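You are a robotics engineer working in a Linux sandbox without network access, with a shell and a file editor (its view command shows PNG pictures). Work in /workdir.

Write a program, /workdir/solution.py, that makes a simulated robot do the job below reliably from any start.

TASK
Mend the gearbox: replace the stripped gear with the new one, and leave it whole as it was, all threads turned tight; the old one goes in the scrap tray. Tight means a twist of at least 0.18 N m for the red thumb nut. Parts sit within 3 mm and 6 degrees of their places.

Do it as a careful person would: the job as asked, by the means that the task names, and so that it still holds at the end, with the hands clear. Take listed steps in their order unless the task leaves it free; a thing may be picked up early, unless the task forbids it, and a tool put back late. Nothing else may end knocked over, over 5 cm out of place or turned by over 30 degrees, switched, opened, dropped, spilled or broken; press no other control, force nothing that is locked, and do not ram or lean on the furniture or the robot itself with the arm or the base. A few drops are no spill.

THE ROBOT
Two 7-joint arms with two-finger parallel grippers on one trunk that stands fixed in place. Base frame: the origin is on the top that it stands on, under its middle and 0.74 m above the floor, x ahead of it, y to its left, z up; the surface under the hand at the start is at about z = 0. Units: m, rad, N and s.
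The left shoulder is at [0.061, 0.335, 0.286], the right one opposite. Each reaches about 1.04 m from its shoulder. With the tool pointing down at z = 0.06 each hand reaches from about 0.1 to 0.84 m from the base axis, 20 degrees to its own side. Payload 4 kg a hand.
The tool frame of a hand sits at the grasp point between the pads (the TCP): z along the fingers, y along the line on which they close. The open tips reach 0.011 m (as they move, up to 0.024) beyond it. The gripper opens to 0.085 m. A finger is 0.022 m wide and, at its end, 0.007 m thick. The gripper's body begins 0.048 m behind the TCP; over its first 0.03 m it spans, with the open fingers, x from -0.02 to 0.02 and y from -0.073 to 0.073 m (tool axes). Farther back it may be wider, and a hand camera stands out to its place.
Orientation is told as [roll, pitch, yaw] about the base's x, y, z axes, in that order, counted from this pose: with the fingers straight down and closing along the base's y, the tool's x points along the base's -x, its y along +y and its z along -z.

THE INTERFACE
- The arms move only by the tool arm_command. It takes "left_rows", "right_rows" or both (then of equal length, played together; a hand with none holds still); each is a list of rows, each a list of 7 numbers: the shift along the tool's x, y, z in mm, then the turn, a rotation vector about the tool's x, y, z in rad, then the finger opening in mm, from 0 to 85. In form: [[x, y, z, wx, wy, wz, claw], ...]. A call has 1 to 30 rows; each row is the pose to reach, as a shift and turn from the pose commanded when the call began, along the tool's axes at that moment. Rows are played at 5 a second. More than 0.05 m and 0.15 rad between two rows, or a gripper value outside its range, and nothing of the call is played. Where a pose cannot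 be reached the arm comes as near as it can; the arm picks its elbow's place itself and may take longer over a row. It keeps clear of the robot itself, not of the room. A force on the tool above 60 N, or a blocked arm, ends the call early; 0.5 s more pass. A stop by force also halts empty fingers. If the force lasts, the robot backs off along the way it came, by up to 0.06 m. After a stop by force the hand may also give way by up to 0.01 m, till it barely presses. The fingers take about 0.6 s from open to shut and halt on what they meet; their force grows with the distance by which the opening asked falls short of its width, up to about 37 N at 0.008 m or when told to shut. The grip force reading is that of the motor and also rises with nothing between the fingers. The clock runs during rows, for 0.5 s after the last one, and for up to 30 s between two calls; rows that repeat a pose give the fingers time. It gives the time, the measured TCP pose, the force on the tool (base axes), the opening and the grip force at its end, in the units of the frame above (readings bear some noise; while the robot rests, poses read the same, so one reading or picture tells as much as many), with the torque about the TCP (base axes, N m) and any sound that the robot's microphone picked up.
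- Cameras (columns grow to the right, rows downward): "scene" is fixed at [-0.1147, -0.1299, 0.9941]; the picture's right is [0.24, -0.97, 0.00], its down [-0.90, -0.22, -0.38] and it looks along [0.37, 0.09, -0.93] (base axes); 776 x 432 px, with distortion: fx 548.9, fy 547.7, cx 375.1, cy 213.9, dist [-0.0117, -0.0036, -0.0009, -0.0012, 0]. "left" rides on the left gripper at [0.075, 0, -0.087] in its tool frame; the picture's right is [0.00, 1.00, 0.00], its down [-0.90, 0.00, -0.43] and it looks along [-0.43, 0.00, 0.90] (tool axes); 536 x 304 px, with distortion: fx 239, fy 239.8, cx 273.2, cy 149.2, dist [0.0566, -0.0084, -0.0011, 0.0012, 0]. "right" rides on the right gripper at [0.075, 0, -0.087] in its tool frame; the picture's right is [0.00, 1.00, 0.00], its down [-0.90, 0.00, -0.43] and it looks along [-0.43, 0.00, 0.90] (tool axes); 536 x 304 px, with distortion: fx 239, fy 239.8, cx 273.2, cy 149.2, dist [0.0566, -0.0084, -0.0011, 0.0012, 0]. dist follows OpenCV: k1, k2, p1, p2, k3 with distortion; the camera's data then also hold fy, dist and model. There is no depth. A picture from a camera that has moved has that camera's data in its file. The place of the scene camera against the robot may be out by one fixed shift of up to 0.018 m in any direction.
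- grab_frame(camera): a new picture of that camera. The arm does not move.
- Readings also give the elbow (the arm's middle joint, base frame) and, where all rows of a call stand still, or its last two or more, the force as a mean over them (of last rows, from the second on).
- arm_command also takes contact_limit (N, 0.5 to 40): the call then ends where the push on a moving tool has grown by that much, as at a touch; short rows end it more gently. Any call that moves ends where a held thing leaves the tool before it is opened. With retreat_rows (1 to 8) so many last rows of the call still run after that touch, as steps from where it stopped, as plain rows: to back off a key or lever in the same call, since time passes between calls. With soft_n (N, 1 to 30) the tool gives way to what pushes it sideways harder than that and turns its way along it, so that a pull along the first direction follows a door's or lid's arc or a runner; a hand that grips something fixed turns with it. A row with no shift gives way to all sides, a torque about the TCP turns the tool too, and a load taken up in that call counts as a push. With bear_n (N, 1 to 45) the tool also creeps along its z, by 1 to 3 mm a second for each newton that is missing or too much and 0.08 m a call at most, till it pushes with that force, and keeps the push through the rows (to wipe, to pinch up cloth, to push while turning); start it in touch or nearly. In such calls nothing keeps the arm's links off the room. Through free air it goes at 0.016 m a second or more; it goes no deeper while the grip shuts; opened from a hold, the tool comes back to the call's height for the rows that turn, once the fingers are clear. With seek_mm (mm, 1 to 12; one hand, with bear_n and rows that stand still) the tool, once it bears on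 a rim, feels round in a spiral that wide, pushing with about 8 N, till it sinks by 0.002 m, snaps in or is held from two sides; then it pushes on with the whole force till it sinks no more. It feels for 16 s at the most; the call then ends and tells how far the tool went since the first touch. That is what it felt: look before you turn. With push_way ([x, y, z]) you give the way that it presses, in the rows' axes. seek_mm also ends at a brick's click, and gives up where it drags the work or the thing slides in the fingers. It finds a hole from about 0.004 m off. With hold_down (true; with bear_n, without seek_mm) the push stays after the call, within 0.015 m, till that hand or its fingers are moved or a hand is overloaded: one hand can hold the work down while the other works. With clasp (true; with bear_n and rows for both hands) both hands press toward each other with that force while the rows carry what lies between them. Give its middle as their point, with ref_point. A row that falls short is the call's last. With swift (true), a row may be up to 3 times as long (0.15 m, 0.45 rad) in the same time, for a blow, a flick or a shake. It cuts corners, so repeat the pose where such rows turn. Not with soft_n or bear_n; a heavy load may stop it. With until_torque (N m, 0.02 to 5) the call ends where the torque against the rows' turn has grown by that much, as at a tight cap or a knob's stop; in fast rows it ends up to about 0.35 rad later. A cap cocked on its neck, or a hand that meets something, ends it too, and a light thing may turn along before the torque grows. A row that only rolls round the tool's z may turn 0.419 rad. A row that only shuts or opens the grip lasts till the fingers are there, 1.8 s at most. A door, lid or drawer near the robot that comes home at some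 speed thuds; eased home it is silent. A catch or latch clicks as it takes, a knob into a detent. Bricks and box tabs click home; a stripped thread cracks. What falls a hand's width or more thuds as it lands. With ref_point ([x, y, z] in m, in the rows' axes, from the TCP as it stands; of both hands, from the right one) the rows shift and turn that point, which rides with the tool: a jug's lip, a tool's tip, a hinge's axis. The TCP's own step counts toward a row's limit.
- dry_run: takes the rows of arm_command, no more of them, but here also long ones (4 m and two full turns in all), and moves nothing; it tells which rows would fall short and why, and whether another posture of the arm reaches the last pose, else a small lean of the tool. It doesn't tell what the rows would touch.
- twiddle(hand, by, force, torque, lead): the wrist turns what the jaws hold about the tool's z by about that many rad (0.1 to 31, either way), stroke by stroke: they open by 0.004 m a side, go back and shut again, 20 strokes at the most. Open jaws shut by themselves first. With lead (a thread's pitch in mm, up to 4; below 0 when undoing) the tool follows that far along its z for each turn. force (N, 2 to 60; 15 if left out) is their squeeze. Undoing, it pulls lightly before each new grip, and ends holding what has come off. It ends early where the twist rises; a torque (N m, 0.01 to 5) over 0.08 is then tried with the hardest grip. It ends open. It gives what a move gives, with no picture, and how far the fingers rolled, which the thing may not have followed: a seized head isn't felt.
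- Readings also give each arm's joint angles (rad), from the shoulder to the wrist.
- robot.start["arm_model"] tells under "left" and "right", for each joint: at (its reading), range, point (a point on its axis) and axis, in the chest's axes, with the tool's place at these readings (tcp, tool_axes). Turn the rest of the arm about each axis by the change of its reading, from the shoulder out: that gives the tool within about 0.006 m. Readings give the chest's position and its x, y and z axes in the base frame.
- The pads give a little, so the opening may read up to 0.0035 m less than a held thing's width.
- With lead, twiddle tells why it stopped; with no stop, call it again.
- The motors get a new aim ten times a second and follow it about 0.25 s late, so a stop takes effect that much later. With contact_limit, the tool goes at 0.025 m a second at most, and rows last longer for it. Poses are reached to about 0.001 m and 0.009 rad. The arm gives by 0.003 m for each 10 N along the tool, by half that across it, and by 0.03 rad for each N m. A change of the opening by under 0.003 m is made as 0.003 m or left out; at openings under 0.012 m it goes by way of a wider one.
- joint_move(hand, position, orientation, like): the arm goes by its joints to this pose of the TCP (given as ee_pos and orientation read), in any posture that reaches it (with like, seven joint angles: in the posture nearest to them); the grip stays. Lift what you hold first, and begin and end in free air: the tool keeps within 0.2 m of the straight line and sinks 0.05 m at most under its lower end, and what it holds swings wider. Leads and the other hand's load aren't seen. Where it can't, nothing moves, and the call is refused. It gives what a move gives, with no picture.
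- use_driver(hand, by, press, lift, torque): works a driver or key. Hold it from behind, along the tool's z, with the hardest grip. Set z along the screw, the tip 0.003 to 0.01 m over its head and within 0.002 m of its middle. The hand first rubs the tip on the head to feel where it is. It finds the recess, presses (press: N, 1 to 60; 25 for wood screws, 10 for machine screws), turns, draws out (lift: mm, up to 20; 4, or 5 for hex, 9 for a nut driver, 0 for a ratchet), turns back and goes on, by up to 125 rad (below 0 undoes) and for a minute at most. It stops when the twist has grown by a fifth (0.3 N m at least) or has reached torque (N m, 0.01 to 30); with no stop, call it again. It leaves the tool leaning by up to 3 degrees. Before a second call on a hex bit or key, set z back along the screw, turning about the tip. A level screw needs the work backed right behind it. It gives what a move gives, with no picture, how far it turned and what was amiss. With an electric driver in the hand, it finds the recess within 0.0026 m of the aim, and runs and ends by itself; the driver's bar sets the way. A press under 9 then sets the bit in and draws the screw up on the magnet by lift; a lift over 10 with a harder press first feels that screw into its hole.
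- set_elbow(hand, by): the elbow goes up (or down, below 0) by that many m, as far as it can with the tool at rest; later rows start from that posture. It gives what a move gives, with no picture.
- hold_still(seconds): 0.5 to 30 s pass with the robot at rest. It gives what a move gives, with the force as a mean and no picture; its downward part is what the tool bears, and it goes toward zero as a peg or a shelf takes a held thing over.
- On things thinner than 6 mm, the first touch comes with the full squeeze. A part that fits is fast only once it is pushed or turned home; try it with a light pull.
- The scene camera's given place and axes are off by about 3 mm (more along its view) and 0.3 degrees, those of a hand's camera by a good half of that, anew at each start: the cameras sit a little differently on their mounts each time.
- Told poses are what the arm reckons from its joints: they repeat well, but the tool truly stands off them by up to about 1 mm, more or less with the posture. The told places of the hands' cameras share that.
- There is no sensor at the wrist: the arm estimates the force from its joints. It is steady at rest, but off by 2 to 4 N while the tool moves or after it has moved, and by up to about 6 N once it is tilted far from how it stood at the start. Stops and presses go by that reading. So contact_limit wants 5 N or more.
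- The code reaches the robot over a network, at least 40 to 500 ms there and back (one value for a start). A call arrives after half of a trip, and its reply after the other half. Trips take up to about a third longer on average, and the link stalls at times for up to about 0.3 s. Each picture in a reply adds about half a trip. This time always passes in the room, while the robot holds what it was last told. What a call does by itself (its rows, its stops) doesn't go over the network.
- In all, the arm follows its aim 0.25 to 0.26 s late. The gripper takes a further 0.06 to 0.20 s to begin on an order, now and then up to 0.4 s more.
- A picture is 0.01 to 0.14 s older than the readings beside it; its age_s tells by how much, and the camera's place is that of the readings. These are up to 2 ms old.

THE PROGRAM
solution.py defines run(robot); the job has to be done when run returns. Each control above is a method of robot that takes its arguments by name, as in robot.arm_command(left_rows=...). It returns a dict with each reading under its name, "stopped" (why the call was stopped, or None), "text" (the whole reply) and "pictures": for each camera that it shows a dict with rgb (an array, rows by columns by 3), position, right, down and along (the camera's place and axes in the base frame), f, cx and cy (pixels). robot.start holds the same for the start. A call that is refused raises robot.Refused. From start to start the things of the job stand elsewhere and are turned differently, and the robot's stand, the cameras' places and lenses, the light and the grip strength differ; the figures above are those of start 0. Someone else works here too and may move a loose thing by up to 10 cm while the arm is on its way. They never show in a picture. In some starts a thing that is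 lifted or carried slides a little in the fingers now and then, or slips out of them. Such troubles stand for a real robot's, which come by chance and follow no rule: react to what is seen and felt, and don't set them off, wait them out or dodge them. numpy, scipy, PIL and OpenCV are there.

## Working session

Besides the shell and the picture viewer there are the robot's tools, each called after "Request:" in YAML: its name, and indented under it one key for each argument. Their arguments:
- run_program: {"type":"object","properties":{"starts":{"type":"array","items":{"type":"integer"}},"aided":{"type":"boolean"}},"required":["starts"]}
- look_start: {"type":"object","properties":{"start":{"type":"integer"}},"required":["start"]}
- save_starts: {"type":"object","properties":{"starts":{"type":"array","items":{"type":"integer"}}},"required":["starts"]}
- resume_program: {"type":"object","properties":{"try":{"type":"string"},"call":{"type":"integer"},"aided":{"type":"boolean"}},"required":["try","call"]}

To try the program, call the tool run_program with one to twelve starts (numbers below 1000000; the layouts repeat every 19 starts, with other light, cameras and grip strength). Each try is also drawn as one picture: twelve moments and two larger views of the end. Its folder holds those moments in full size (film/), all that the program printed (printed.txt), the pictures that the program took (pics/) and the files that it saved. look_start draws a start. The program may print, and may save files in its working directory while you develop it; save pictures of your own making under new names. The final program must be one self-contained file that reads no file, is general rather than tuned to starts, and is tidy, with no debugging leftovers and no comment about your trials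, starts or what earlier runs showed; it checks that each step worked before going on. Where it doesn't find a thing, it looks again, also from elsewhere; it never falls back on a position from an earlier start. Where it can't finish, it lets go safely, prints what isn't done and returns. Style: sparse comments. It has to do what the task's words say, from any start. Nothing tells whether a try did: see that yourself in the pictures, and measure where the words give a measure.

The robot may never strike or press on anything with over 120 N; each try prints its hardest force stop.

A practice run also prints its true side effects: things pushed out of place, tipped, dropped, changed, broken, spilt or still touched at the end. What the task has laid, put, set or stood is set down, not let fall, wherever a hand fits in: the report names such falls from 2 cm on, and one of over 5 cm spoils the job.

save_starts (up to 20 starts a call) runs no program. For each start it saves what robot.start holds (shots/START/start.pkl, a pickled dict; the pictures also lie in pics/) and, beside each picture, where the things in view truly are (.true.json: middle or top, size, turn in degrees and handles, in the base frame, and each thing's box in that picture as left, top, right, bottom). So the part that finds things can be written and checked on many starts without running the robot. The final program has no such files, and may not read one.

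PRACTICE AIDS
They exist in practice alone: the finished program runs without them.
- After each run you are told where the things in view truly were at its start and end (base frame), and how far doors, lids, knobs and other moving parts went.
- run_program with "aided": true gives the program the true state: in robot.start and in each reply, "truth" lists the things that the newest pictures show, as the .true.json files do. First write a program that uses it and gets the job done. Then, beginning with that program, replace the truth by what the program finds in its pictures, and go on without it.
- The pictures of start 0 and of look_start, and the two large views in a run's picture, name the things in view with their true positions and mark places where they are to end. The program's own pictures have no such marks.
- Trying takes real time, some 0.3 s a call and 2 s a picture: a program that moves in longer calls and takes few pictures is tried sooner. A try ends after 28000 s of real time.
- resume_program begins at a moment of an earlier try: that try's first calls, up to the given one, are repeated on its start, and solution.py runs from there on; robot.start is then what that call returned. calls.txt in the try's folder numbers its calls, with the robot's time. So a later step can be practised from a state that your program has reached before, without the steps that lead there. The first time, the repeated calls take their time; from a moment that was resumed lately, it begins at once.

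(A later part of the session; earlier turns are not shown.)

Request:
run_program:
  starts: [0]
  aided: true

```text
start 0: the program ran to its end; ended at 364 s after 180 calls; force stops 0; side effects: none; picture: runs/018_start0/film.png
truly, at the start (base frame, m): steel pinion middle [0.19, -0.007, 0.024], turned -77.0 degrees; drive gear middle [0.19, -0.072, 0.024], turned -84.0 degrees; new gear middle [0.112, 0.124, 0.01], turned -161.0 degrees; gearbox cover middle [0.19, -0.045, 0.028], turned -90.0 degrees; red thumb nut middle [0.19, 0.023, 0.05], turned -90.0 degrees; red thumb nut middle [0.19, -0.113, 0.05], turned -90.0 degrees; stripped gear middle [0.19, -0.034, 0.024], turned -90.0 degrees; scrap tray top [0.188, -0.22, 0.004], turned -98.0 degrees; leaflet middle [0.411, -0.157, 0.133], turned -105.0 degrees; leaflet middle [0.524, -0.655, 0.133], turned -90.0 degrees; red card box left lid wing middle [0.292, -0.558, 0.002], turned to 0.0 degrees (shut 90.0, open 0.0); red card box lid flap middle [0.362, -0.655, 0.002], turned to 0.0 degrees (shut 90.0, open 0.0); scrap tray middle [0.188, -0.22, 0.011], turned -98.0 degrees; red card box left back ear middle [0.212, -0.548, 0.002], turned to 0.0 degrees (shut 90.0, open 0.0); red card box lid middle [0.29, -0.655, 0.002], turned to -0.0 degrees (shut 90.0, open 0.0)
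truly, at the end (base frame, m): steel pinion middle [0.19, -0.007, 0.024], turned -79.0 degrees; drive gear middle [0.19, -0.073, 0.024], turned -80.0 degrees; new gear middle [0.112, 0.124, 0.01], turned -161.0 degrees; gearbox cover middle [0.179, -0.023, 0.032], turned -158.0 degrees; red thumb nut middle [0.1, -0.085, 0.008], turned -111.0 degrees; red thumb nut middle [0.1, -0.13, 0.008], turned -111.0 degrees; stripped gear middle [0.19, -0.034, 0.024], turned -90.0 degrees; scrap tray top [0.188, -0.22, 0.004], turned -98.0 degrees; leaflet middle [0.411, -0.157, 0.133], turned -105.0 degrees; red card box back wall middle [0.213, -0.655, 0.002], turned to -0.0 degrees (shut 90.0, open 0.0); red card box right back ear middle [0.212, -0.762, 0.002], turned to 0.0 degrees (shut 90.0, open 0.0); red card box lid middle [0.29, -0.655, 0.002], turned to -0.0 degrees (shut 90.0, open 0.0); red card box right lid wing middle [0.292, -0.752, 0.002], turned to 0.0 degrees (shut 90.0, open 0.0); red card box middle [0.13, -0.655, 0.002], turned -90.0 degrees; red card box right side middle [0.13, -0.762, 0.002], turned to 0.0 degrees (shut 90.0, open 0.0); red card box lid flap middle [0.362, -0.655, 0.002], turned to 0.0 degrees (shut 90.0, open 0.0)
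truly, parts that move: red card box left lid wing turns from 90 (shut) to 0 (open) degrees: 0 at the start, 0 to 0 on the way, 0 at the end; red card box lid flap turns from 90 (shut) to 0 (open) degrees: 0 at the start, 0 to 0 on the way, 0 at the end; red card box left back ear turns from 90 (shut) to 0 (open) degrees: 0 at the start, 0 to 0 on the way, 0 at the end; red card box lid turns from 90 (shut) to 0 (open) degrees: -0 at the start, -0 to -0 on the way, -0 at the end; red card box back wall turns from 90 (shut) to 0 (open) degrees: -0 at the start, -0 to -0 on the way, -0 at the end; red card box right back ear turns from 90 (shut) to 0 (open) degrees: 0 at the start, 0 to 0 on the way, 0 at the end; red card box right lid wing turns from 90 (shut) to 0 (open) degrees: 0 at the start, 0 to 0 on the way, 0 at the end; red card box right side turns from 90 (shut) to 0 (open) degrees: 0 at the start, 0 to 0 on the way, 0 at the end
Stopped: the hand did not get where it was sent. Not done: putting the stripped gear in the tray, fitting the new gear, putting the cover on, tightening the nuts.
elbow y max 0.3402 cpu 17
```

```bash
cd /workdir; cut -c1-230 runs/018_start0/log.txt | tail -75
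```

```text
[117 245]   cmd {} [0.1892, -0.1131, 0.0726] 0.154 f [0.9, 0.7, -0.1] tz -0.05 w 0.0256 left joints allow a turn about the tool's z of: [2.269, -5.411]
[118 248]   cmd {} [0.1909, -0.1128, 0.0732] -3.122 f [3.3, 1.1, 0.5] tz -0.14 w 0.0256 left joints allow a turn about the tool's z of: [5.236, -0.524]
[119 252]   cmd {} [0.1906, -0.1135, 0.0739] 0.154 f [1.3, 0.7, -1.3] tz -0.01 w 0.0378 left joints allow a turn about the tool's z of: [2.269, -5.411]
[120 252]   cmd {} [0.1897, -0.113, 0.0733] 0.156 f [1.7, 0.4, 0.2] tz -0.06 w 0.0378 left joints allow a turn about the tool's z of: [2.269, -5.411]
[121 254]   cmd {} [0.1897, -0.1131, 0.0734] 0.156 f [1.8, 0.3, 0.5] tz -0.06 w 0.0259 left joints allow a turn about the tool's z of: [2.269, -5.411]
[122 257]   cmd {} [0.1905, -0.1127, 0.0737] -3.122 f [3.4, -0.4, 0.0] tz -0.08 w 0.0259 left joints allow a turn about the tool's z of: [5.236, -0.873]
[123 260]   cmd {} [0.1899, -0.1129, 0.0739] 0.152 f [1.3, 0.9, 0.4] tz 0.14 w 0.0378 left joints allow a turn about the tool's z of: [2.269, -5.411]
[124 261]   cmd {} [0.1895, -0.1126, 0.0738] 0.155 f [1.6, 0.7, 0.1] tz 0.16 w 0.0378 left joints allow a turn about the tool's z of: [2.269, -5.411]
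[125 263]   cmd {} [0.1896, -0.1129, 0.0739] 0.155 f [1.8, 1.2, 0.4] tz 0.18 w 0.0256 left joints allow a turn about the tool's z of: [2.269, -5.411]
[126 266]   cmd {} [0.1908, -0.113, 0.0744] -3.124 f [4.0, 1.2, 0.7] tz -0.07 w 0.0253 left joints allow a turn about the tool's z of: [5.236, -0.698]
[127 269]   cmd {} [0.1903, -0.1135, 0.0745] 0.154 f [1.4, 0.9, -0.7] tz -0.03 w 0.0384 left joints allow a turn about the tool's z of: [2.269, -5.411]
[128 270]   cmd {} [0.1893, -0.1132, 0.0742] 0.159 f [1.4, 1.7, -0.1] tz -0.03 w 0.0384 left joints allow a turn about the tool's z of: [2.269, -5.411]
[129 271]   cmd {} [0.1895, -0.113, 0.0752] 0.148 f [-1.3, 0.4, 2.3] tz -0.01 w 0.0256 left joints allow a turn about the tool's z of: [2.269, -5.411]
[130 274]   cmd {} [0.1907, -0.113, 0.0755] -3.126 f [3.4, 1.0, -2.0] tz -0.05 w 0.0256 left joints allow a turn about the tool's z of: [5.236, -0.698]
[131 276]   cmd {} [0.1907, -0.113, 0.0755] -3.129 f [4.7, -1.7, -10.6] tz -0.06 w 0.0253 left joints allow a turn about the tool's z of: [5.236, -0.698]
[132 276]   cmd {} [0.1907, -0.113, 0.0755] -3.129 f [3.6, 1.2, -1.3] tz -0.06 w 0.0253 left joints allow a turn about the tool's z of: [5.236, -0.698]
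[132 276] comes_up -> False  cpu 0.0
[133 280]   cmd {} [0.1902, -0.1127, 0.0751] 0.152 f [1.7, 0.4, -0.3] tz -0.04 w 0.0384 left joints allow a turn about the tool's z of: [2.269, -5.411]
[134 280]   cmd {} [0.1901, -0.113, 0.0756] 0.157 f [1.0, -0.2, -1.0] tz 0.0 w 0.0384 left joints allow a turn about the tool's z of: [2.269, -5.411]
[135 282]   cmd {} [0.1901, -0.1131, 0.0757] 0.157 f [1.1, -0.2, -0.7] tz 0.0 w 0.0259 left joints allow a turn about the tool's z of: [2.269, -5.411]
[136 285]   cmd {} [0.1903, -0.113, 0.076] -3.126 f [1.4, 2.1, 0.0] tz -0.08 w 0.0259 left joints allow a turn about the tool's z of: [5.236, -1.047]
[137 286]   cmd {} [0.1903, -0.113, 0.0761] -3.129 f [2.6, -1.4, -11.6] tz -0.08 w 0.0259 left joints allow a turn about the tool's z of: [5.236, -1.047]
[138 287]   cmd {} [0.1903, -0.113, 0.0761] -3.131 f [1.5, 1.8, 0.0] tz -0.08 w 0.0259 left joints allow a turn about the tool's z of: [5.236, -1.047]
[138 287] comes_up -> False  cpu 0.0
[139 290]   cmd {} [0.1902, -0.1134, 0.0757] 0.148 f [0.4, 0.0, 0.2] tz -0.08 w 0.0378 left joints allow a turn about the tool's z of: [2.269, -5.411]
[140 291]   cmd {} [0.19, -0.1131, 0.0756] 0.152 f [-0.2, -0.4, 0.1] tz -0.05 w 0.0378 left joints allow a turn about the tool's z of: [2.269, -5.411]
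[141 293]   cmd {} [0.19, -0.1132, 0.0756] 0.154 f [0.4, 0.7, 0.6] tz -0.12 w 0.0259 left joints allow a turn about the tool's z of: [2.269, -5.411]
[142 296]   cmd {} [0.1906, -0.113, 0.0761] -3.126 f [3.4, 1.9, -0.9] tz -0.11 w 0.0259 left joints allow a turn about the tool's z of: [5.236, -0.873]
[143 297]   cmd {} [0.1904, -0.113, 0.0763] -3.128 f [3.5, -2.2, -11.7] tz -0.11 w 0.0259 left joints allow a turn about the tool's z of: [5.236, -0.873]
[144 298]   cmd {} [0.1904, -0.113, 0.0762] -3.131 f [2.0, 1.2, -0.9] tz -0.11 w 0.0259 left joints allow a turn about the tool's z of: [5.236, -0.873]
[144 298] comes_up -> False  cpu 0.0
[145 301]   cmd {} [0.19, -0.1129, 0.0763] 0.146 f [1.0, -0.3, -0.3] tz 0.01 w 0.0378 left joints allow a turn about the tool's z of: [2.269, -5.411]
[146 302]   cmd {} [0.1901, -0.1129, 0.0763] 0.152 f [1.0, 0.3, -0.5] tz 0.02 w 0.0378 left joints allow a turn about the tool's z of: [2.269, -5.411]
[147 303]   cmd {} [0.19, -0.1131, 0.0764] 0.152 f [0.8, 0.3, -0.8] tz 0.08 w 0.0253 left joints allow a turn about the tool's z of: [2.269, -5.411]
[148 306]   cmd {} [0.1903, -0.113, 0.0768] -3.126 f [1.7, 0.3, -0.8] tz -0.15 w 0.0253 left joints allow a turn about the tool's z of: [5.236, -0.873]
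[149 308]   cmd {} [0.1903, -0.1128, 0.0769] -3.126 f [2.6, -2.9, -12.6] tz -0.1 w 0.0253 left joints allow a turn about the tool's z of: [5.236, -0.873]
[150 309]   cmd {} [0.1903, -0.1129, 0.0769] -3.126 f [1.3, 0.4, -0.8] tz -0.1 w 0.0253 left joints allow a turn about the tool's z of: [5.236, -0.873]
[150 309] comes_up -> False  cpu 0.0
[151 312]   cmd {} [0.1903, -0.1131, 0.077] 0.155 f [0.5, 0.3, -0.8] tz -0.07 w 0.0384 left joints allow a turn about the tool's z of: [2.443, -5.411]
[152 313]   cmd {} [0.19, -0.1128, 0.077] 0.157 f [0.4, 0.3, -0.8] tz -0.06 w 0.0384 left joints allow a turn about the tool's z of: [2.443, -5.411]
[153 314]   cmd {} [0.19, -0.1129, 0.0771] 0.157 f [0.5, 0.2, -0.6] tz -0.07 w 0.0256 left joints allow a turn about the tool's z of: [2.443, -5.411]
[154 317]   cmd {} [0.1901, -0.1126, 0.0774] -3.126 f [0.6, -0.6, -0.2] tz -0.04 w 0.0256 left joints allow a turn about the tool's z of: [5.236, -1.222]
[155 319]   cmd {} [0.1899, -0.1128, 0.0818] -3.129 f [1.6, 0.7, -0.9] tz -0.09 w 0.0256 left joints allow a turn about the tool's z of: [5.236, -1.222]
[155 319] comes_up -> True  cpu 0.0
[155 319] unscrew second nut [ 0.1902 -0.1131] -> None  cpu 0.9
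[156 320]   cmd {} [0.19, -0.1125, 0.0899] -3.131 f [1.4, -0.1, -2.0] tz -0.09 w 0.0256 left joints allow a turn about the tool's z of: [5.236, -1.222]
[157 320] free_place second nut [ 0.      0.     -0.0278] 0.0 -> [ 0.1    -0.13    1.5708]  cpu 0.5
[158 326]   cmd {} [0.1117, -0.1272, 0.0473] 2.525 f [1.2, -0.1, 0.2] tz -0.15 w 0.0256 left joints allow a turn about the tool's z of: [4.887, -0.873]
[159 328]   cmd {} [0.1002, -0.13, 0.0399] 1.571 f [1.5, 0.7, -0.9] tz -0.25 w 0.0256 left joints allow a turn about the tool's z of: [3.84, -1.745]
[159 328] travel [ 0.1    -0.13    1.5708  0.0398  0.    ] top 0.090 elbow [0.0581, 0.0519, 0.6009]
[160 330]   cmd {'contact_limit': 6} [0.1, -0.1298, 0.0282] 1.573 f [1.2, 0.2, 1.3] tz 0.06 w 0.0256 left joints allow a turn about the tool's z of: [3.84, -1.745] | stopped in row 7 (left hand): the force on the tool changed by a
[161 331]   cmd {} [0.1, -0.1298, 0.0282] 1.573 f [1.2, 0.0, 1.0] tz 0.07 w 0.0384 left joints allow a turn about the tool's z of: [3.84, -1.745]
[162 331] let_go [ 0.1    -0.13    1.5708] 0.0 -> None [('new gea', [0.112, 0.124, 0.01], -161.0, 0), ('gearbox', [0.19, -0.045, 0.028], -90.0, 0), ('red thu', [0.1, -0.085, 0.008], -111.0, 0), ('red thu', [0.1, -0.13, 0.008], -11
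[162 331] put_down [ 0.1    -0.13    1.5708] 0.0 -> None  cpu 0.3
[164 334]   cmd {} [0.1, -0.1302, 0.0472] 1.573 f [1.0, 0.6, -2.3] tz -0.09 w 0.0704 left joints allow a turn about the tool's z of: [3.84, -1.745]
[165 338]   cmd {} [0.1903, -0.0452, 0.0876] 1.571 f [-0.3, -0.3, -0.7] tz -0.1 w 0.0704 left joints allow a turn about the tool's z of: [3.84, -3.316]
[165 338] travel [ 0.19   -0.0453  1.5729  0.0875  0.    ] top 0.087 elbow [0.1109, 0.1251, 0.6501]
[166 339]   cmd {} [0.1901, -0.0455, 0.0599] 1.571 f [1.5, 0.5, -0.4] tz 0.13 w 0.0704 left joints allow a turn about the tool's z of: [3.84, -3.142]
[167 341]   cmd {'contact_limit': 10} [0.1903, -0.0456, 0.0422] 1.571 f [1.3, 0.2, 1.8] tz 0.0 w 0.0704 left joints allow a turn about the tool's z of: [3.84, -3.142]
[168 342]   cmd {} [0.1904, -0.0457, 0.0424] 1.571 f [1.8, 0.1, 1.1] tz -0.02 w 0.0547 left joints allow a turn about the tool's z of: [3.84, -3.142]
[168 342] pick cover -> None (array([ 0.1901, -0.0454,  1.572 ,  0.0424,  0.    ]), 0.0547) cpu 1.3
[169 345]   cmd {} [0.19, -0.0458, 0.0732] 1.571 f [1.1, 0.6, -1.8] tz -0.12 w 0.0547 left joints allow a turn about the tool's z of: [3.84, -3.316]
[170 345] free_place cover [ 0.      0.     -0.0305] 0.0 -> [0.28   0.05   1.8326]  cpu 0.6
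[171 347]   cmd {} [0.19, -0.045, 0.0928] 1.571 f [1.6, 0.0, -3.1] tz -0.08 w 0.0547 left joints allow a turn about the tool's z of: [3.84, -3.491]
[172 351]   cmd {} [0.2795, 0.0498, 0.0421] 1.834 f [0.7, 0.1, 0.0] tz 0.01 w 0.0547 left joints allow a turn about the tool's z of: [3.84, -4.712]
[172 351] travel [0.28   0.05   1.8326 0.0425 0.    ] top 0.093 elbow [0.1809, 0.1341, 0.6381]
[173 353]   cmd {'contact_limit': 6} [0.2801, 0.0502, 0.0304] 1.834 f [0.9, 0.9, 3.0] tz -0.03 w 0.0547 left joints allow a turn about the tool's z of: [3.84, -4.712] | stopped in row 6 (left hand): the force on the tool changed b
[174 354]   cmd {} [0.2799, 0.0502, 0.0304] 1.834 f [1.2, 1.0, 0.9] tz 0.04 w 0.0701 left joints allow a turn about the tool's z of: [3.84, -4.712]
[175 354] let_go [0.28   0.05   1.8326] 0.0 -> None [('new gea', [0.112, 0.124, 0.01], -161.0, 0), ('gearbox', [0.28, 0.051, 0.016], -75.0, 0), ('red thu', [0.1, -0.085, 0.008], -111.0, 0), ('red thu', [0.1, -0.13, 0.008], -111.0,
[175 354] put_down [0.28   0.05   1.8326] 0.0 -> None  cpu 0.4
[176 356]   cmd {} [0.2804, 0.0499, 0.0635] 1.836 f [1.2, -0.5, -2.4] tz -0.01 w 0.0547 left joints allow a turn about the tool's z of: [3.84, -4.712]
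[177 359]   cmd {} [0.191, -0.034, 0.1059] 1.56 f [1.7, 0.6, -0.6] tz -0.02 w 0.0275 left joints allow a turn about the tool's z of: [3.84, -3.84] | stopped in row 9 (left hand): the held thing left the tool; the co
[178 360]   cmd {} [0.1912, -0.034, 0.1058] 1.562 f [1.6, 0.5, -0.5] tz -0.02 w 0.0397 left joints allow a turn about the tool's z of: [3.84, -3.84]
[179 362]   cmd {} [0.1916, -0.0337, 0.3304] 1.562 f [0.8, 0.2, -0.9] tz 0.07 w 0.0397 left joints allow a turn about the tool's z of: [2.793, -3.491]
[180 364]   cmd {} [0.2404, 0.0601, 0.3502] 2.004 f [-0.1, -0.3, -0.1] tz -0.02 w 0.0397 left joints allow a turn about the tool's z of: [2.793, -3.142]
```

View /workdir/runs/018_start0/film.png

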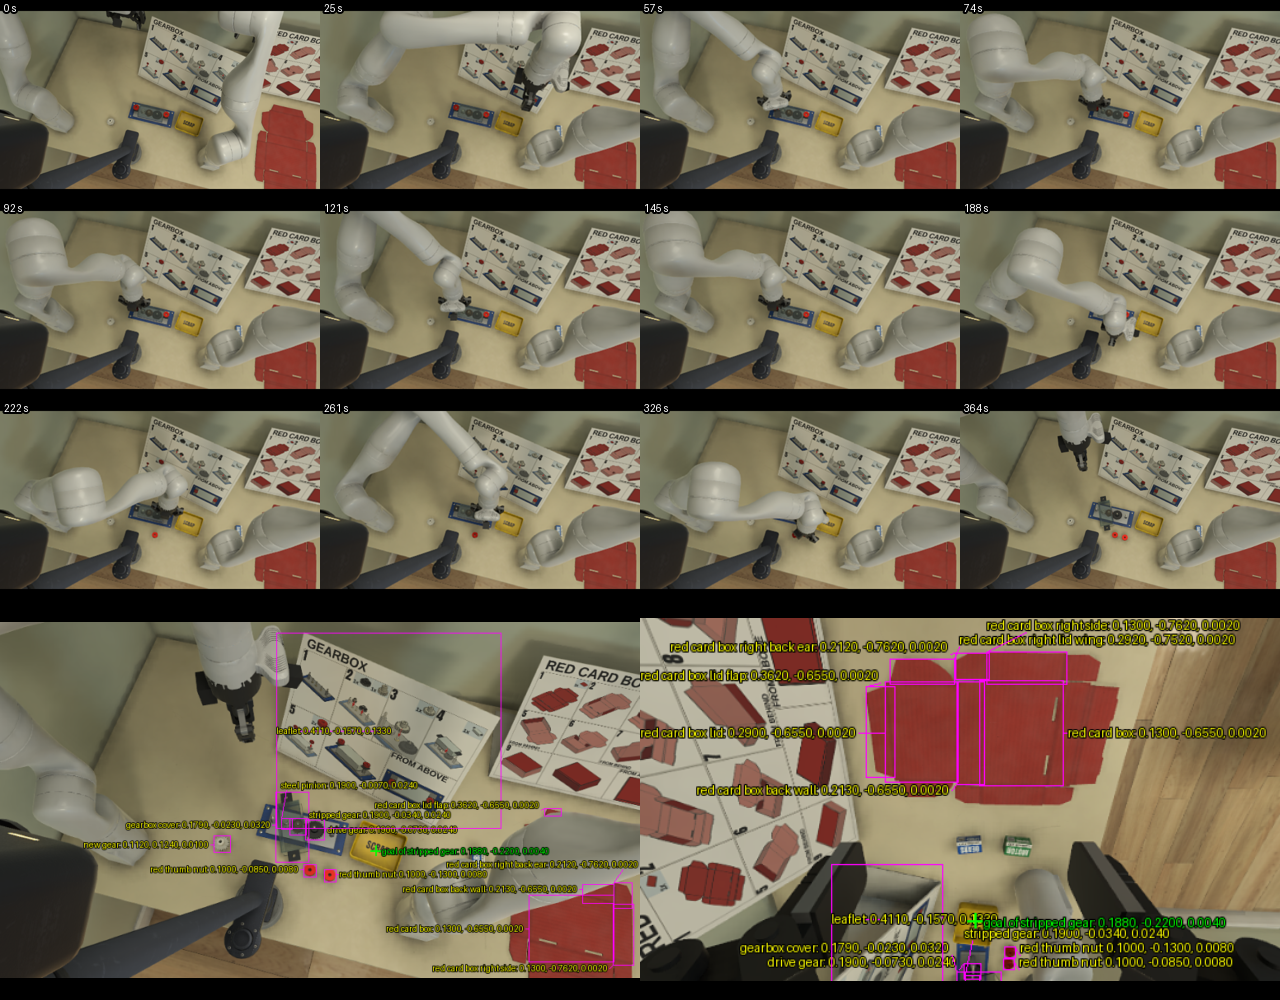

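```bash
cd /workdir/dev && cat p1.py
```

```text
"""Mends the gearbox: nuts and cover off, stripped gear to the tray, new gear in, cover and nuts on.

A flat pose is (x, y, yaw); a hand pose is (x, y, yaw, z, tilt), the tilt being about the line on
which the fingers close. Units: m, rad, N.
"""
import math
from functools import cached_property

import cv2
import numpy as np
from scipy.optimize import least_squares
from scipy.spatial.transform import Rotation

PI = math.pi

# Sizes of the parts.
STUD = 0.068            # from the middle of the gearbox to each stud
IDLER = 0.0105          # from the middle of the gearbox to the pin of the stripped gear
NUT_SEAT, COVER_SEAT, GEAR_SEAT = 0.043, 0.012, 0.014
NUT_HEIGHT, COVER_HEIGHT, GEAR_HEIGHT = 0.015, 0.031, 0.020
TRAY_FLOOR = 0.004
LEAFLET_WIDTH, LEAFLET_HEIGHT, LEAFLET_LEAN, LEAFLET_DEPTH = 0.42, 0.265, 0.135, 0.195
PITCH, THREAD_TURNS = 0.001, 6

TIP = 0.024             # fingertips beyond the TCP
WRIST = 0.31            # wrist behind the TCP


class Mishap(Exception):
    """A step went wrong and can be tried again."""


class Trouble(Exception):
    """The job cannot go on."""


def heading(yaw):
    return np.array([math.cos(yaw), math.sin(yaw)])


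def wrap(angle, period=2 * PI):
    return (angle + period / 2) % period - period / 2


def placed(points, poses):
    """Points (m, 3) of a thing at each of the flat poses (n, 3), as (n, m, 3)."""
    poses = np.atleast_2d(poses)
    cos, sin = np.cos(poses[:, 2:3]), np.sin(poses[:, 2:3])
    x = poses[:, 0:1] + cos * points[:, 0] - sin * points[:, 1]
    y = poses[:, 1:2] + sin * points[:, 0] + cos * points[:, 1]
    return np.stack([x, y, np.broadcast_to(points[:, 2], x.shape)], axis=-1)


def grid(*axes):
    return np.stack(np.meshgrid(*axes, indexing='ij'), axis=-1).reshape(-1, len(axes))


def ramp(value, low, high):
    return np.clip((value - low) / (high - low), 0, 1)


# ---------------------------------------------------------------- seeing

class View:
    """A picture, its camera (corrected by the mount's error) and maps of what its pixels are like."""

    def __init__(self, picture, mount=np.zeros(6), tint=None):
        self.picture, self.tint = picture, tint
        told = np.array([picture['right'], picture['down'], picture['along']])
        self.axes = Rotation.from_rotvec(mount[3:]).as_matrix() @ told
        self.eye = np.array(picture['position']) + mount[:3] @ told

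    def project(self, points):
        p = self.picture
        k1, k2, p1, p2, k3 = p['dist']
        local = ((points - self.eye) @ self.axes.T).astype(np.float32)
        depth = np.maximum(local[..., 2], 0.005)
        x, y = np.clip(local[..., 0] / depth, -1.4, 1.4), np.clip(local[..., 1] / depth, -1, 1)
        r2 = x * x + y * y
        gain = 1 + r2 * (k1 + r2 * (k2 + r2 * k3))
        u = x * gain + 2 * p1 * x * y + p2 * (r2 + 2 * x * x)
        v = y * gain + 2 * p2 * x * y + p1 * (r2 + 2 * y * y)
        return (u * p['f'] + p['cx']).astype(np.float32), (v * p['fy'] + p['cy']).astype(np.float32)

    def sample(self, feature, points):
        """The feature at points (n, m, 3); NaN outside the picture."""
        return cv2.remap(getattr(self, feature), *self.project(points), cv2.INTER_LINEAR,
                         borderMode=cv2.BORDER_CONSTANT, borderValue=(math.nan,) * 4)

    @cached_property
    def rgb(self):
        return cv2.GaussianBlur(self.picture['rgb'].astype(np.float32), (0, 0), 0.7) + 8

    @cached_property
    def light(self):
        return np.log(self.rgb.mean(axis=2))

    @cached_property
    def dark(self):
        return -self.light

    @cached_property
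    def hue(self):
        """Log ratios of red to green and of blue to green, less those of the table if known."""
        ratios = np.log(self.rgb[..., [0, 2]] / self.rgb[..., 1:2])
        return ratios if self.tint is None else (ratios - self.tint).astype(np.float32)

    @cached_property
    def cool(self):
        return cv2.GaussianBlur(self.hue[..., 1] - self.hue[..., 0], (0, 0), 1.0)

    @cached_property
    def red(self):
        excess = (self.rgb[..., 0] - 1.35 * self.rgb[..., 1]) / (0.6 * math.exp(np.median(self.light)))
        return np.sqrt(np.clip(excess, 0, 1.5))

    @cached_property
    def brown(self):
        return ramp(self.hue[..., 0], 0.08, 0.3) * (1 - ramp(self.hue[..., 0], 0.7, 0.9))

    @cached_property
    def blue(self):
        return ramp(self.cool, 0.25, 0.65)

    @cached_property
    def yellow(self):
        return ramp(-self.hue[..., 1], 0.2, 0.55) * (1 - ramp(self.hue[..., 0], 0.25, 0.4))

    @cached_property
    def pale(self):
        bright = ramp(self.light - np.median(self.light), -0.9, -0.6)
        return (ramp(self.cool, 0.02, 0.17) * (1 - ramp(self.cool, 0.3, 0.45)) * bright).astype(np.float32)

    @cached_property
    def table(self):
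        return 1 - ramp(np.linalg.norm(cv2.GaussianBlur(self.hue, (0, 0), 1.2), axis=2), 0.05, 0.12)


def circle(radius, z, x=0.0, count=20):
    """An outline: its points and their outward normals."""
    turn = np.linspace(0, 2 * PI, count, endpoint=False)
    normals = np.stack([np.cos(turn), np.sin(turn), 0 * turn], axis=1)
    return normals * radius + [x, 0, z], normals


def line(start, end, normal, count):
    return np.linspace(start, end, count), np.tile(np.array(normal, float), (count, 1))


def joined(*outlines):
    return tuple(np.concatenate(part) for part in zip(*outlines))


def rectangle(length, width, z, x=0.0, count=6):
    a, b = length / 2, width / 2
    return joined(*[line([x - 0.85 * a, s * b, z], [x + 0.85 * a, s * b, z], [0, s, 0], count) for s in (-1, 1)],
                  *[line([x + s * a, -0.85 * b, z], [x + s * a, 0.85 * b, z], [s, 0, 0], count) for s in (-1, 1)])


def edge(feature, weight, outline):
    """A cue: more of the feature inside the outline than outside it."""
    return feature, weight, *outline


def patch(feature, weight, outline):
    """A cue: the feature at the points themselves."""
    return feature, weight, outline[0], None


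def nut_shape(z):
    return [edge('red', 1.6, joined(circle(0.0129, z + NUT_HEIGHT, count=28), circle(0.0129, z, count=28))),
            edge('red', -1.0, circle(0.0034, z + NUT_HEIGHT, count=16))]


def gear_shape(z):
    return [edge('pale', 0.6, circle(0.016, z + 0.007)), patch('pale', 0.3, circle(0.011, z + 0.008)),
            patch('table', 0.3, circle(0.028, 0, count=12)), edge('dark', 0.8, circle(0.003, z + GEAR_HEIGHT, count=12))]


def bore_shape(z):
    return [edge('dark', 1.5, circle(0.003, z + GEAR_HEIGHT, count=16))]


def old_gear_shape(z):
    return [edge('brown', 0.6, circle(0.0165, z + 0.007)), patch('brown', 0.6, circle(0.0115, z + 0.008)),
            edge('dark', 0.5, circle(0.003, z + GEAR_HEIGHT, count=12))]


def cover_shape(z):
    top = z + COVER_HEIGHT
    ears = [joined(line([s * 0.079, -0.009, top], [s * 0.079, 0.009, top], [s, 0, 0], 6),
                   *[line([s * 0.061, t * 0.013, top], [s * 0.076, t * 0.013, top], [0, t, 0], 5) for t in (-1, 1)])
            for s in (-1, 1)]
    holes = joined(*[circle(0.0038, top, s * STUD, 12) for s in (-1, 1)])
    sides = joined(*[line([-0.05, s * 0.0275, top], [0.05, s * 0.0275, top], [0, s, 0], 10) for s in (-1, 1)])
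    return [edge('dark', 1.2, joined(*ears)), edge('dark', -0.6, holes), edge('table', -0.5, sides)]


def box_shape():
    nuts = joined(*[circle(0.009, NUT_SEAT + NUT_HEIGHT, s * STUD, 8) for s in (-1, 1)])
    return [patch('red', 0.5, nuts), edge('blue', 0.6, rectangle(0.194, 0.078, 0.003))]


def tray_shape():
    return [edge('yellow', 0.8, joined(rectangle(0.11, 0.09, 0.022), rectangle(0.108, 0.088, 0.0))),
            patch('yellow', 0.5, rectangle(0.08, 0.06, TRAY_FLOOR, count=3))]


def leaflet_shape():
    """The leaning board; its pose is the middle of its foot, with x pointing to its back."""
    half = LEAFLET_WIDTH / 2
    foot = line([0, -half, 0], [0, half, 0], [-1, 0, 0], 20)
    sides = joined(*[line([0, s * half, 0], [0.7 * LEAFLET_LEAN, s * half, 0.7 * LEAFLET_HEIGHT], [0, s, 0], 10)
                     for s in (-1, 1)])
    face = joined(*[line([k * LEAFLET_LEAN, -0.9 * half, k * LEAFLET_HEIGHT],
                         [k * LEAFLET_LEAN, 0.9 * half, k * LEAFLET_HEIGHT], [0, 0, 0], 8) for k in (0.1, 0.4)])
    return [edge('table', -1.0, joined(foot, sides)), edge('pale', 1.0, joined(foot, sides)), patch('pale', 0.4, face)]


def likeness(view, shape, poses, step):
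    """How well the shape shows at each pose, with edges taken as blurred by about step."""
    blur = max(step, 1.2 * np.linalg.norm(view.eye - [*poses[:, :2].mean(axis=0), shape[0][2][0, 2]]) / view.picture['f'])
    total = 0.0
    for feature, weight, points, normals in shape:
        if normals is None:
            value = view.sample(feature, placed(points, poses))
        else:
            value = (view.sample(feature, placed(points - blur * normals, poses))
                     - view.sample(feature, placed(points + blur * normals, poses)))
        total = total + weight * np.clip(np.nan_to_num(value), -1, 1).mean(axis=1)
    return total


def fit(views, shape, guess, span, turn=0.0, step=0.002, grain=0.0001, allowed=None):
    """Coarse to fine search within span and turn of the guess. Gives the pose and its best view's score."""
    lever = max(np.linalg.norm(cue[2][:, :2], axis=1).max() for cue in shape)
    pose, reach = np.array(guess, float), np.array([*np.broadcast_to(span, 2), turn])
    while True:
        steps = np.array([step, step, step / lever])
        poses = pose + grid(*[np.arange(-n, n + 1) for n in np.ceil(reach / steps - 1e-6)]) * steps
        scores = np.concatenate([[likeness(view, shape, part, step) for view in views]
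                                 for part in np.array_split(poses, len(poses) // 5000 + 1)], axis=1)
        best = np.argmax((scores * abs(scores)).sum(axis=0) - (0 if allowed is None else 100 * ~allowed(poses)))
        pose = poses[best]
        if step <= grain:
            return pose, scores[:, best].max()
        reach = np.minimum(reach, 1.5 * steps)
        step /= 3


def table_tint(views, outline, pose):
    hues = np.concatenate([View(view.picture).sample('hue', placed(outline[0], pose))[0] for view in views])
    return np.nanmedian(hues, axis=0)


def calibrate(sightings, places):
    """Solves for the mount's error and the nuts' places from sightings (picture, nut number, place seen)."""
    top = NUT_SEAT + NUT_HEIGHT

    def misfit(unknown):
        mount, nuts = unknown[:6], unknown[6:].reshape(2, 2)
        pixels = [np.subtract(View(picture, mount).project(np.array([*nuts[k], top])),
                              View(picture).project(np.array([*seen, top]))) for picture, k, seen in sightings]
        return np.concatenate([np.ravel(pixels) / 0.3, mount[:3] / 0.002, mount[3:] / 0.003,
                               [(np.linalg.norm(nuts[0] - nuts[1]) - 2 * STUD) / 0.0005]])

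    def slope(unknown):
        return np.stack([(misfit(unknown + d) - misfit(unknown - d)) / 4e-4 for d in 2e-4 * np.eye(10)], axis=1)

    result = least_squares(misfit, np.concatenate([np.zeros(6), np.ravel(places)]), slope, loss='soft_l1', max_nfev=30)
    return result.x[:6], result.x[6:].reshape(2, 2)
```

```bash
cd /workdir/dev && cat p2.py
```

```text
# ---------------------------------------------------------------- moving

def up(height):
    return np.array([0, 0, 0, height, 0])


def tool_axes(roll, pitch, yaw):
    return Rotation.from_euler('xyz', [roll, pitch, yaw]).as_matrix() @ np.diag([-1.0, 1.0, -1.0])


class Arm:
    """One arm. Rows count from the commanded pose, so that pose is tracked here."""

    def __init__(self, robot, side):
        self.robot, self.side = robot, side
        self.sign = 1 if side == 'left' else -1
        self.shoulder = np.array([0.06, 0.335 * self.sign])
        self.yaw = self.tilt = 0.0
        self.read(robot.start)
        self.claw = min(self.width, 0.085)
        self.aim, self.axes, self.doubt = self.at, self.at_axes, 1.0

    @property
    def pose(self):
        return np.array([*self.aim[:2], self.yaw, self.aim[2], self.tilt])

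    def read(self, reply):
        self.at = np.array(reply[self.side + '_ee_pos'])
        self.at_axes = tool_axes(*reply[self.side + '_orientation'])
        self.width = reply[self.side + '_gripper_width']

    def easy_yaw(self, xy):
        """The yaw at which the wrist is in the middle of its range."""
        offset = np.asarray(xy)[..., :2] - self.shoulder
        return np.arctan2(offset[..., 1], offset[..., 0]) + PI

    def reaches(self, poses):
        lean = WRIST * np.sin(poses[..., 4:5])
        wrist = poses[..., :2] + lean * np.stack([np.cos(poses[..., 2]), np.sin(poses[..., 2])], axis=-1)
        radius = np.linalg.norm(wrist - self.shoulder, axis=-1)
        return (radius > 0.255) & (radius < 0.7) & (abs(poses[..., 2] - self.easy_yaw(wrist)) < 2.45)

    def play(self, rows, gripping=False, **options):
        """Plays rows; tells whether they ran to their end. gripping: the hand is held by something fixed."""
        rows = np.array(rows, float)
        reply = self.robot.arm_command(**{self.side + '_rows': rows.tolist()}, **options)
        self.aim = self.aim + self.axes @ rows[-1, :3] / 1000
        self.axes = self.axes @ Rotation.from_rotvec(rows[-1, 3:6]).as_matrix()
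        self.read(reply)
        short = not gripping and 'bear_n' not in options and np.linalg.norm(self.at - self.aim) > 0.005
        if reply['stopped'] or short or 'bear_n' in options:
            trust, self.doubt = 1.0, 4.0
        elif gripping:
            trust = 0.0
        else:
            trust = self.doubt / (self.doubt + 1)
            self.doubt = trust + 0.06
        self.aim = self.aim + trust * (self.at - self.aim)
        error = Rotation.from_matrix(self.at_axes @ self.axes.T).as_rotvec()
        self.axes = Rotation.from_rotvec(trust * error).as_matrix() @ self.axes
        self.yaw += wrap(math.atan2(-self.axes[1, 0], -self.axes[0, 0]) - self.yaw)
        return not (reply['stopped'] or short)

    def path(self, poses, step):
        path = [self.pose]
        for pose in poses:
            gap = pose - path[-1]
            count = math.ceil(max(1, np.linalg.norm(gap[[0, 1, 3]]) / step, np.linalg.norm(gap[[2, 4]]) / 0.13))
            path += list(np.linspace(path[-1], pose, count + 1)[1:])
        return path[1:]

    def rows(self, path):
        return [[*(self.axes.T @ (pose[[0, 1, 3]] - self.aim) * 1000),
                 *Rotation.from_matrix(self.axes.T @ tool_axes(0, pose[4], pose[2])).as_rotvec(), self.claw * 1000]
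                for pose in path]

    def move(self, *poses, step=0.035, **options):
        path = self.path(poses, step)
        for first in range(0, len(path), 22):
            part = path[first:first + 22]
            done = self.play(self.rows(part), **options)
            self.tilt = part[-1][4] if done else math.asin(self.axes[2, 0])
            if not done:
                return False
        return True

    def can_follow(self, poses):
        path = self.path(poses, 0.04)
        path = [path[i] for i in np.unique(np.linspace(0, len(path) - 1, 24).round().astype(int))]
        rows = np.array(self.rows(path), float).tolist()
        return 'short' not in self.robot.dry_run(**{self.side + '_rows': rows})['text']

    def height(self, z):
        return self.pose + up(z - self.aim[2])

    def grip(self, claw, gripping=False):
        self.claw = claw
        self.play([[0, 0, 0, 0, 0, 0, claw * 1000]] * 2, gripping)

    def roll(self, angle, rate=0.4, lead=0.0, about=(0.0, 0.0), **options):
        """Turns about the tool's z (above 0: clockwise from above) through the point about, following a thread."""
        count = math.ceil(abs(angle) / rate)
        rows = [[0, 0, 0, 0, 0, 0, self.claw * 1000]]
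        for turn in np.linspace(0, angle, count + 1)[1:]:
            shift = np.array([*about, 0]) - Rotation.from_rotvec([0, 0, turn]).apply([*about, 0])
            rows.append([*(shift[:2] * 1000), lead * 1000 * turn / (2 * PI), 0, 0, turn, self.claw * 1000])
        return self.play(rows, **options)

    def lower(self, z, past=0.0, limit=8):
        """Goes straight down to z, or up to past beyond it, until it touches; tells how far over z it ended."""
        goal, stopped_at = self.height(z - past), []
        while not self.move(goal, step=0.003, contact_limit=limit):
            stopped_at.append(self.at[2])
            if self.at[2] < z + 0.0015 or len(stopped_at) > 5 or (
                    len(stopped_at) > 1 and stopped_at[-2] - stopped_at[-1] < 0.001):
                break
        return self.at[2] - z

    def press(self, force, **options):
        self.play([[0, 0, 0, 0, 0, 0, self.claw * 1000]] * 3, bear_n=force, **options)

    def comes_up(self):
        """A light pull on what is gripped: tells whether it is loose, and eases off again if it is not."""
        before = self.at[2]
        self.play([[0, 0, -mm, 0, 0, 0, self.claw * 1000] for mm in (2.5, 5, 5)], gripping=True)
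        if self.at[2] - before > 0.0025:
            return True
        self.play([[0, 0, 5, 0, 0, 0, self.claw * 1000]], gripping=True)
        return False

    def swing(self, x, y, yaw, z):
        """Goes high over the table to a pose, with the elbow up."""
        inward = self.aim[:2] - self.shoulder
        inward *= min(1, 0.4 / np.linalg.norm(inward))
        self.move(self.height(max(self.aim[2], 0.33)), np.array([*(self.shoulder + inward), self.yaw, z, 0]))
        easy = self.easy_yaw([x, y])
        like = [self.sign * (PI - easy), 0.2, 0, 1.5, 0, 1.45, self.sign * (easy - yaw)]
        try:
            self.read(self.robot.joint_move(hand=self.side, position=[x, y, z], orientation=[0, 0, yaw],
                                            like=[float(q) for q in like]))
            self.aim, self.axes, self.doubt = self.at, self.at_axes, 1.0
            self.yaw = yaw + wrap(math.atan2(-self.axes[1, 0], -self.axes[0, 0]) - yaw)
        except self.robot.Refused:
            self.move(np.array([x, y, yaw, z, 0]))
        if np.linalg.norm(self.at - [x, y, z]) > 0.03:
            raise Trouble(f'the {self.side} arm cannot get into position')


# ---------------------------------------------------------------- keeping clear

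def slab(x0, x1, half_width, z, spacing=0.011):
    counts = [math.ceil(size / spacing) + 1 for size in (x1 - x0, 2 * half_width)]
    return grid(np.linspace(x0, x1, counts[0]), np.linspace(-half_width, half_width, counts[1]), [z])


def hand_body(opening, tilt=0.0):
    """Points on the underside of the hand, from the TCP; the camera is on the -x side."""
    half = opening / 2
    points = np.concatenate([
        slab(-0.011, 0.011, half + 0.008, -TIP), slab(-0.012, 0.012, half + 0.018, 0.006),
        slab(-0.019, 0.019, half + 0.034, 0.017, 0.014), slab(-0.02, 0.02, 0.064 + opening / 9, 0.04, 0.014),
        slab(-0.095, -0.05, 0.022, 0.066, 0.015), slab(0.045, 0.065, 0.02, 0.1, 0.02),
        slab(-0.085, -0.05, 0.047, 0.14, 0.025), *[circle(0.047, z, count=12)[0] for z in (0.078, 0.18, 0.28)]])
    return Rotation.from_rotvec([0, tilt, 0]).apply(points)


def block(pose, length, width, height, x=0.0):
    corners = grid([x - length / 2, x + length / 2], [-width / 2, width / 2], [0])[[0, 1, 3, 2]]
    return placed(corners, pose)[0, :, :2], height


def post(xy, radius, height):
    return circle(radius, 0)[0][:, :2] + xy[:2], height


class Bench:
    """What stands on the table, as named lists of (outline, height)."""
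    CELL, CORNER, CELLS = 0.002, np.array([-0.25, -0.65]), (460, 580)
    MARGINS = (0.002, 0.005, 0.009, 0.014)

    def __init__(self):
        origin = np.zeros(3)
        self.blocks = {'robot': [post(origin, 0.046, 0.09), block(origin, 0.16, 0.056, 0.108),
                                 block(origin, 0.14, 0.05, 0.6, -0.04),
                                 *[post(np.array([0.06, y]), 0.05, 0.34) for y in (-0.331, 0.331)]]}

    def heights(self, margin, ignore):
        heights = np.zeros(self.CELLS, np.float32)
        blocks = [each for name, some in self.blocks.items() if name not in ignore for each in some]
        for outline, height in sorted(blocks, key=lambda each: each[1]):
            cv2.fillConvexPoly(heights, ((outline - self.CORNER) / self.CELL)[:, ::-1].round().astype(np.int32), height)
        size = 2 * round(margin / self.CELL) + 1
        return cv2.dilate(heights, cv2.getStructuringElement(cv2.MORPH_ELLIPSE, (size, size)))

    def floor(self, poses, body, margin, ignore=()):
        """The lowest TCP height at each pose at which the body keeps the margin."""
        heights, floors = self.heights(margin, ignore), []
        for some in np.array_split(poses[:, :3], len(poses) // 2000 + 1):
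            cell = ((placed(body, some)[..., :2] - self.CORNER) / self.CELL).round().astype(np.int32)
            under = heights[np.clip(cell[..., 0], 0, self.CELLS[0] - 1), np.clip(cell[..., 1], 0, self.CELLS[1] - 1)]
            floors.append((under - body[:, 2]).max(axis=1))
        return np.concatenate(floors)

    def room(self, poses, body, ignore=()):
        """The widest margin that the body keeps at each hand pose; 0 if it would touch."""
        return np.max([margin * (self.floor(poses, body, margin, ignore) <= poses[:, 3] + 1e-4)
                       for margin in self.MARGINS], axis=0)

    def route(self, arm, goal, body, ignore=()):
        """Hand poses from over the arm's pose to over the goal, as low as is safe."""
        start = arm.pose

        def legs(vias, count):
            share = np.linspace(0, 1, count)[None, :, None]
            vias = vias[:, None]
            return np.concatenate([start + (vias - start) * share, (vias + (goal - vias) * share)[:, 1:]], axis=1)

        def profile(paths):
            flat = paths.reshape(-1, 5)
            ends = np.minimum(*[np.linalg.norm(flat[:, :3] * [1, 1, 0.07] - end[:3] * [1, 1, 0.07], axis=1)
                                for end in (start, goal)]) < 0.02
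            need = np.where(ends, self.floor(flat, body, 0.002, ignore), self.floor(flat, body, 0.012, ignore))
            need = need.reshape(paths.shape[:2]) + 0.008
            need[:, 0], need[:, -1] = np.maximum(need[:, 0], start[3]), np.maximum(need[:, -1], goal[3])
            return np.minimum(np.maximum.accumulate(need, axis=1), np.maximum.accumulate(need[:, ::-1], axis=1)[:, ::-1])

        middle = (start + goal) / 2
        vias = middle[None]
        if np.linalg.norm(goal[:2] - start[:2]) > 0.015:
            tilt = max(start[4], goal[4], key=abs)
            others = grid(np.arange(0.05, 0.42, 0.035), np.arange(-0.3, 0.24, 0.035),
                          [start[2], middle[2], goal[2]], [0], [tilt])
            vias = np.concatenate([vias, others[arm.reaches(others)]])
        paths = legs(vias, 10)
        length = np.linalg.norm(np.diff(paths[..., :2], axis=1), axis=2).sum(axis=1)
        cost = length + 4 * profile(paths).mean(axis=1) + 0.5 * (~arm.reaches(paths)).sum(axis=1)
        cost[0] -= 0.03
        via = vias[[np.argmin(cost)]]
        longest = max(np.linalg.norm((via[0] - end)[:3] * [1, 1, 0.16]) for end in (start, goal))
        path = legs(via, math.ceil(longest / 0.018) + 1)
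        heights = np.pad(profile(path)[0], 1, 'edge')
        path[0, :, 3] = np.max([heights[:-2], heights[1:-1], heights[2:]], axis=0)
        return path[0]
```

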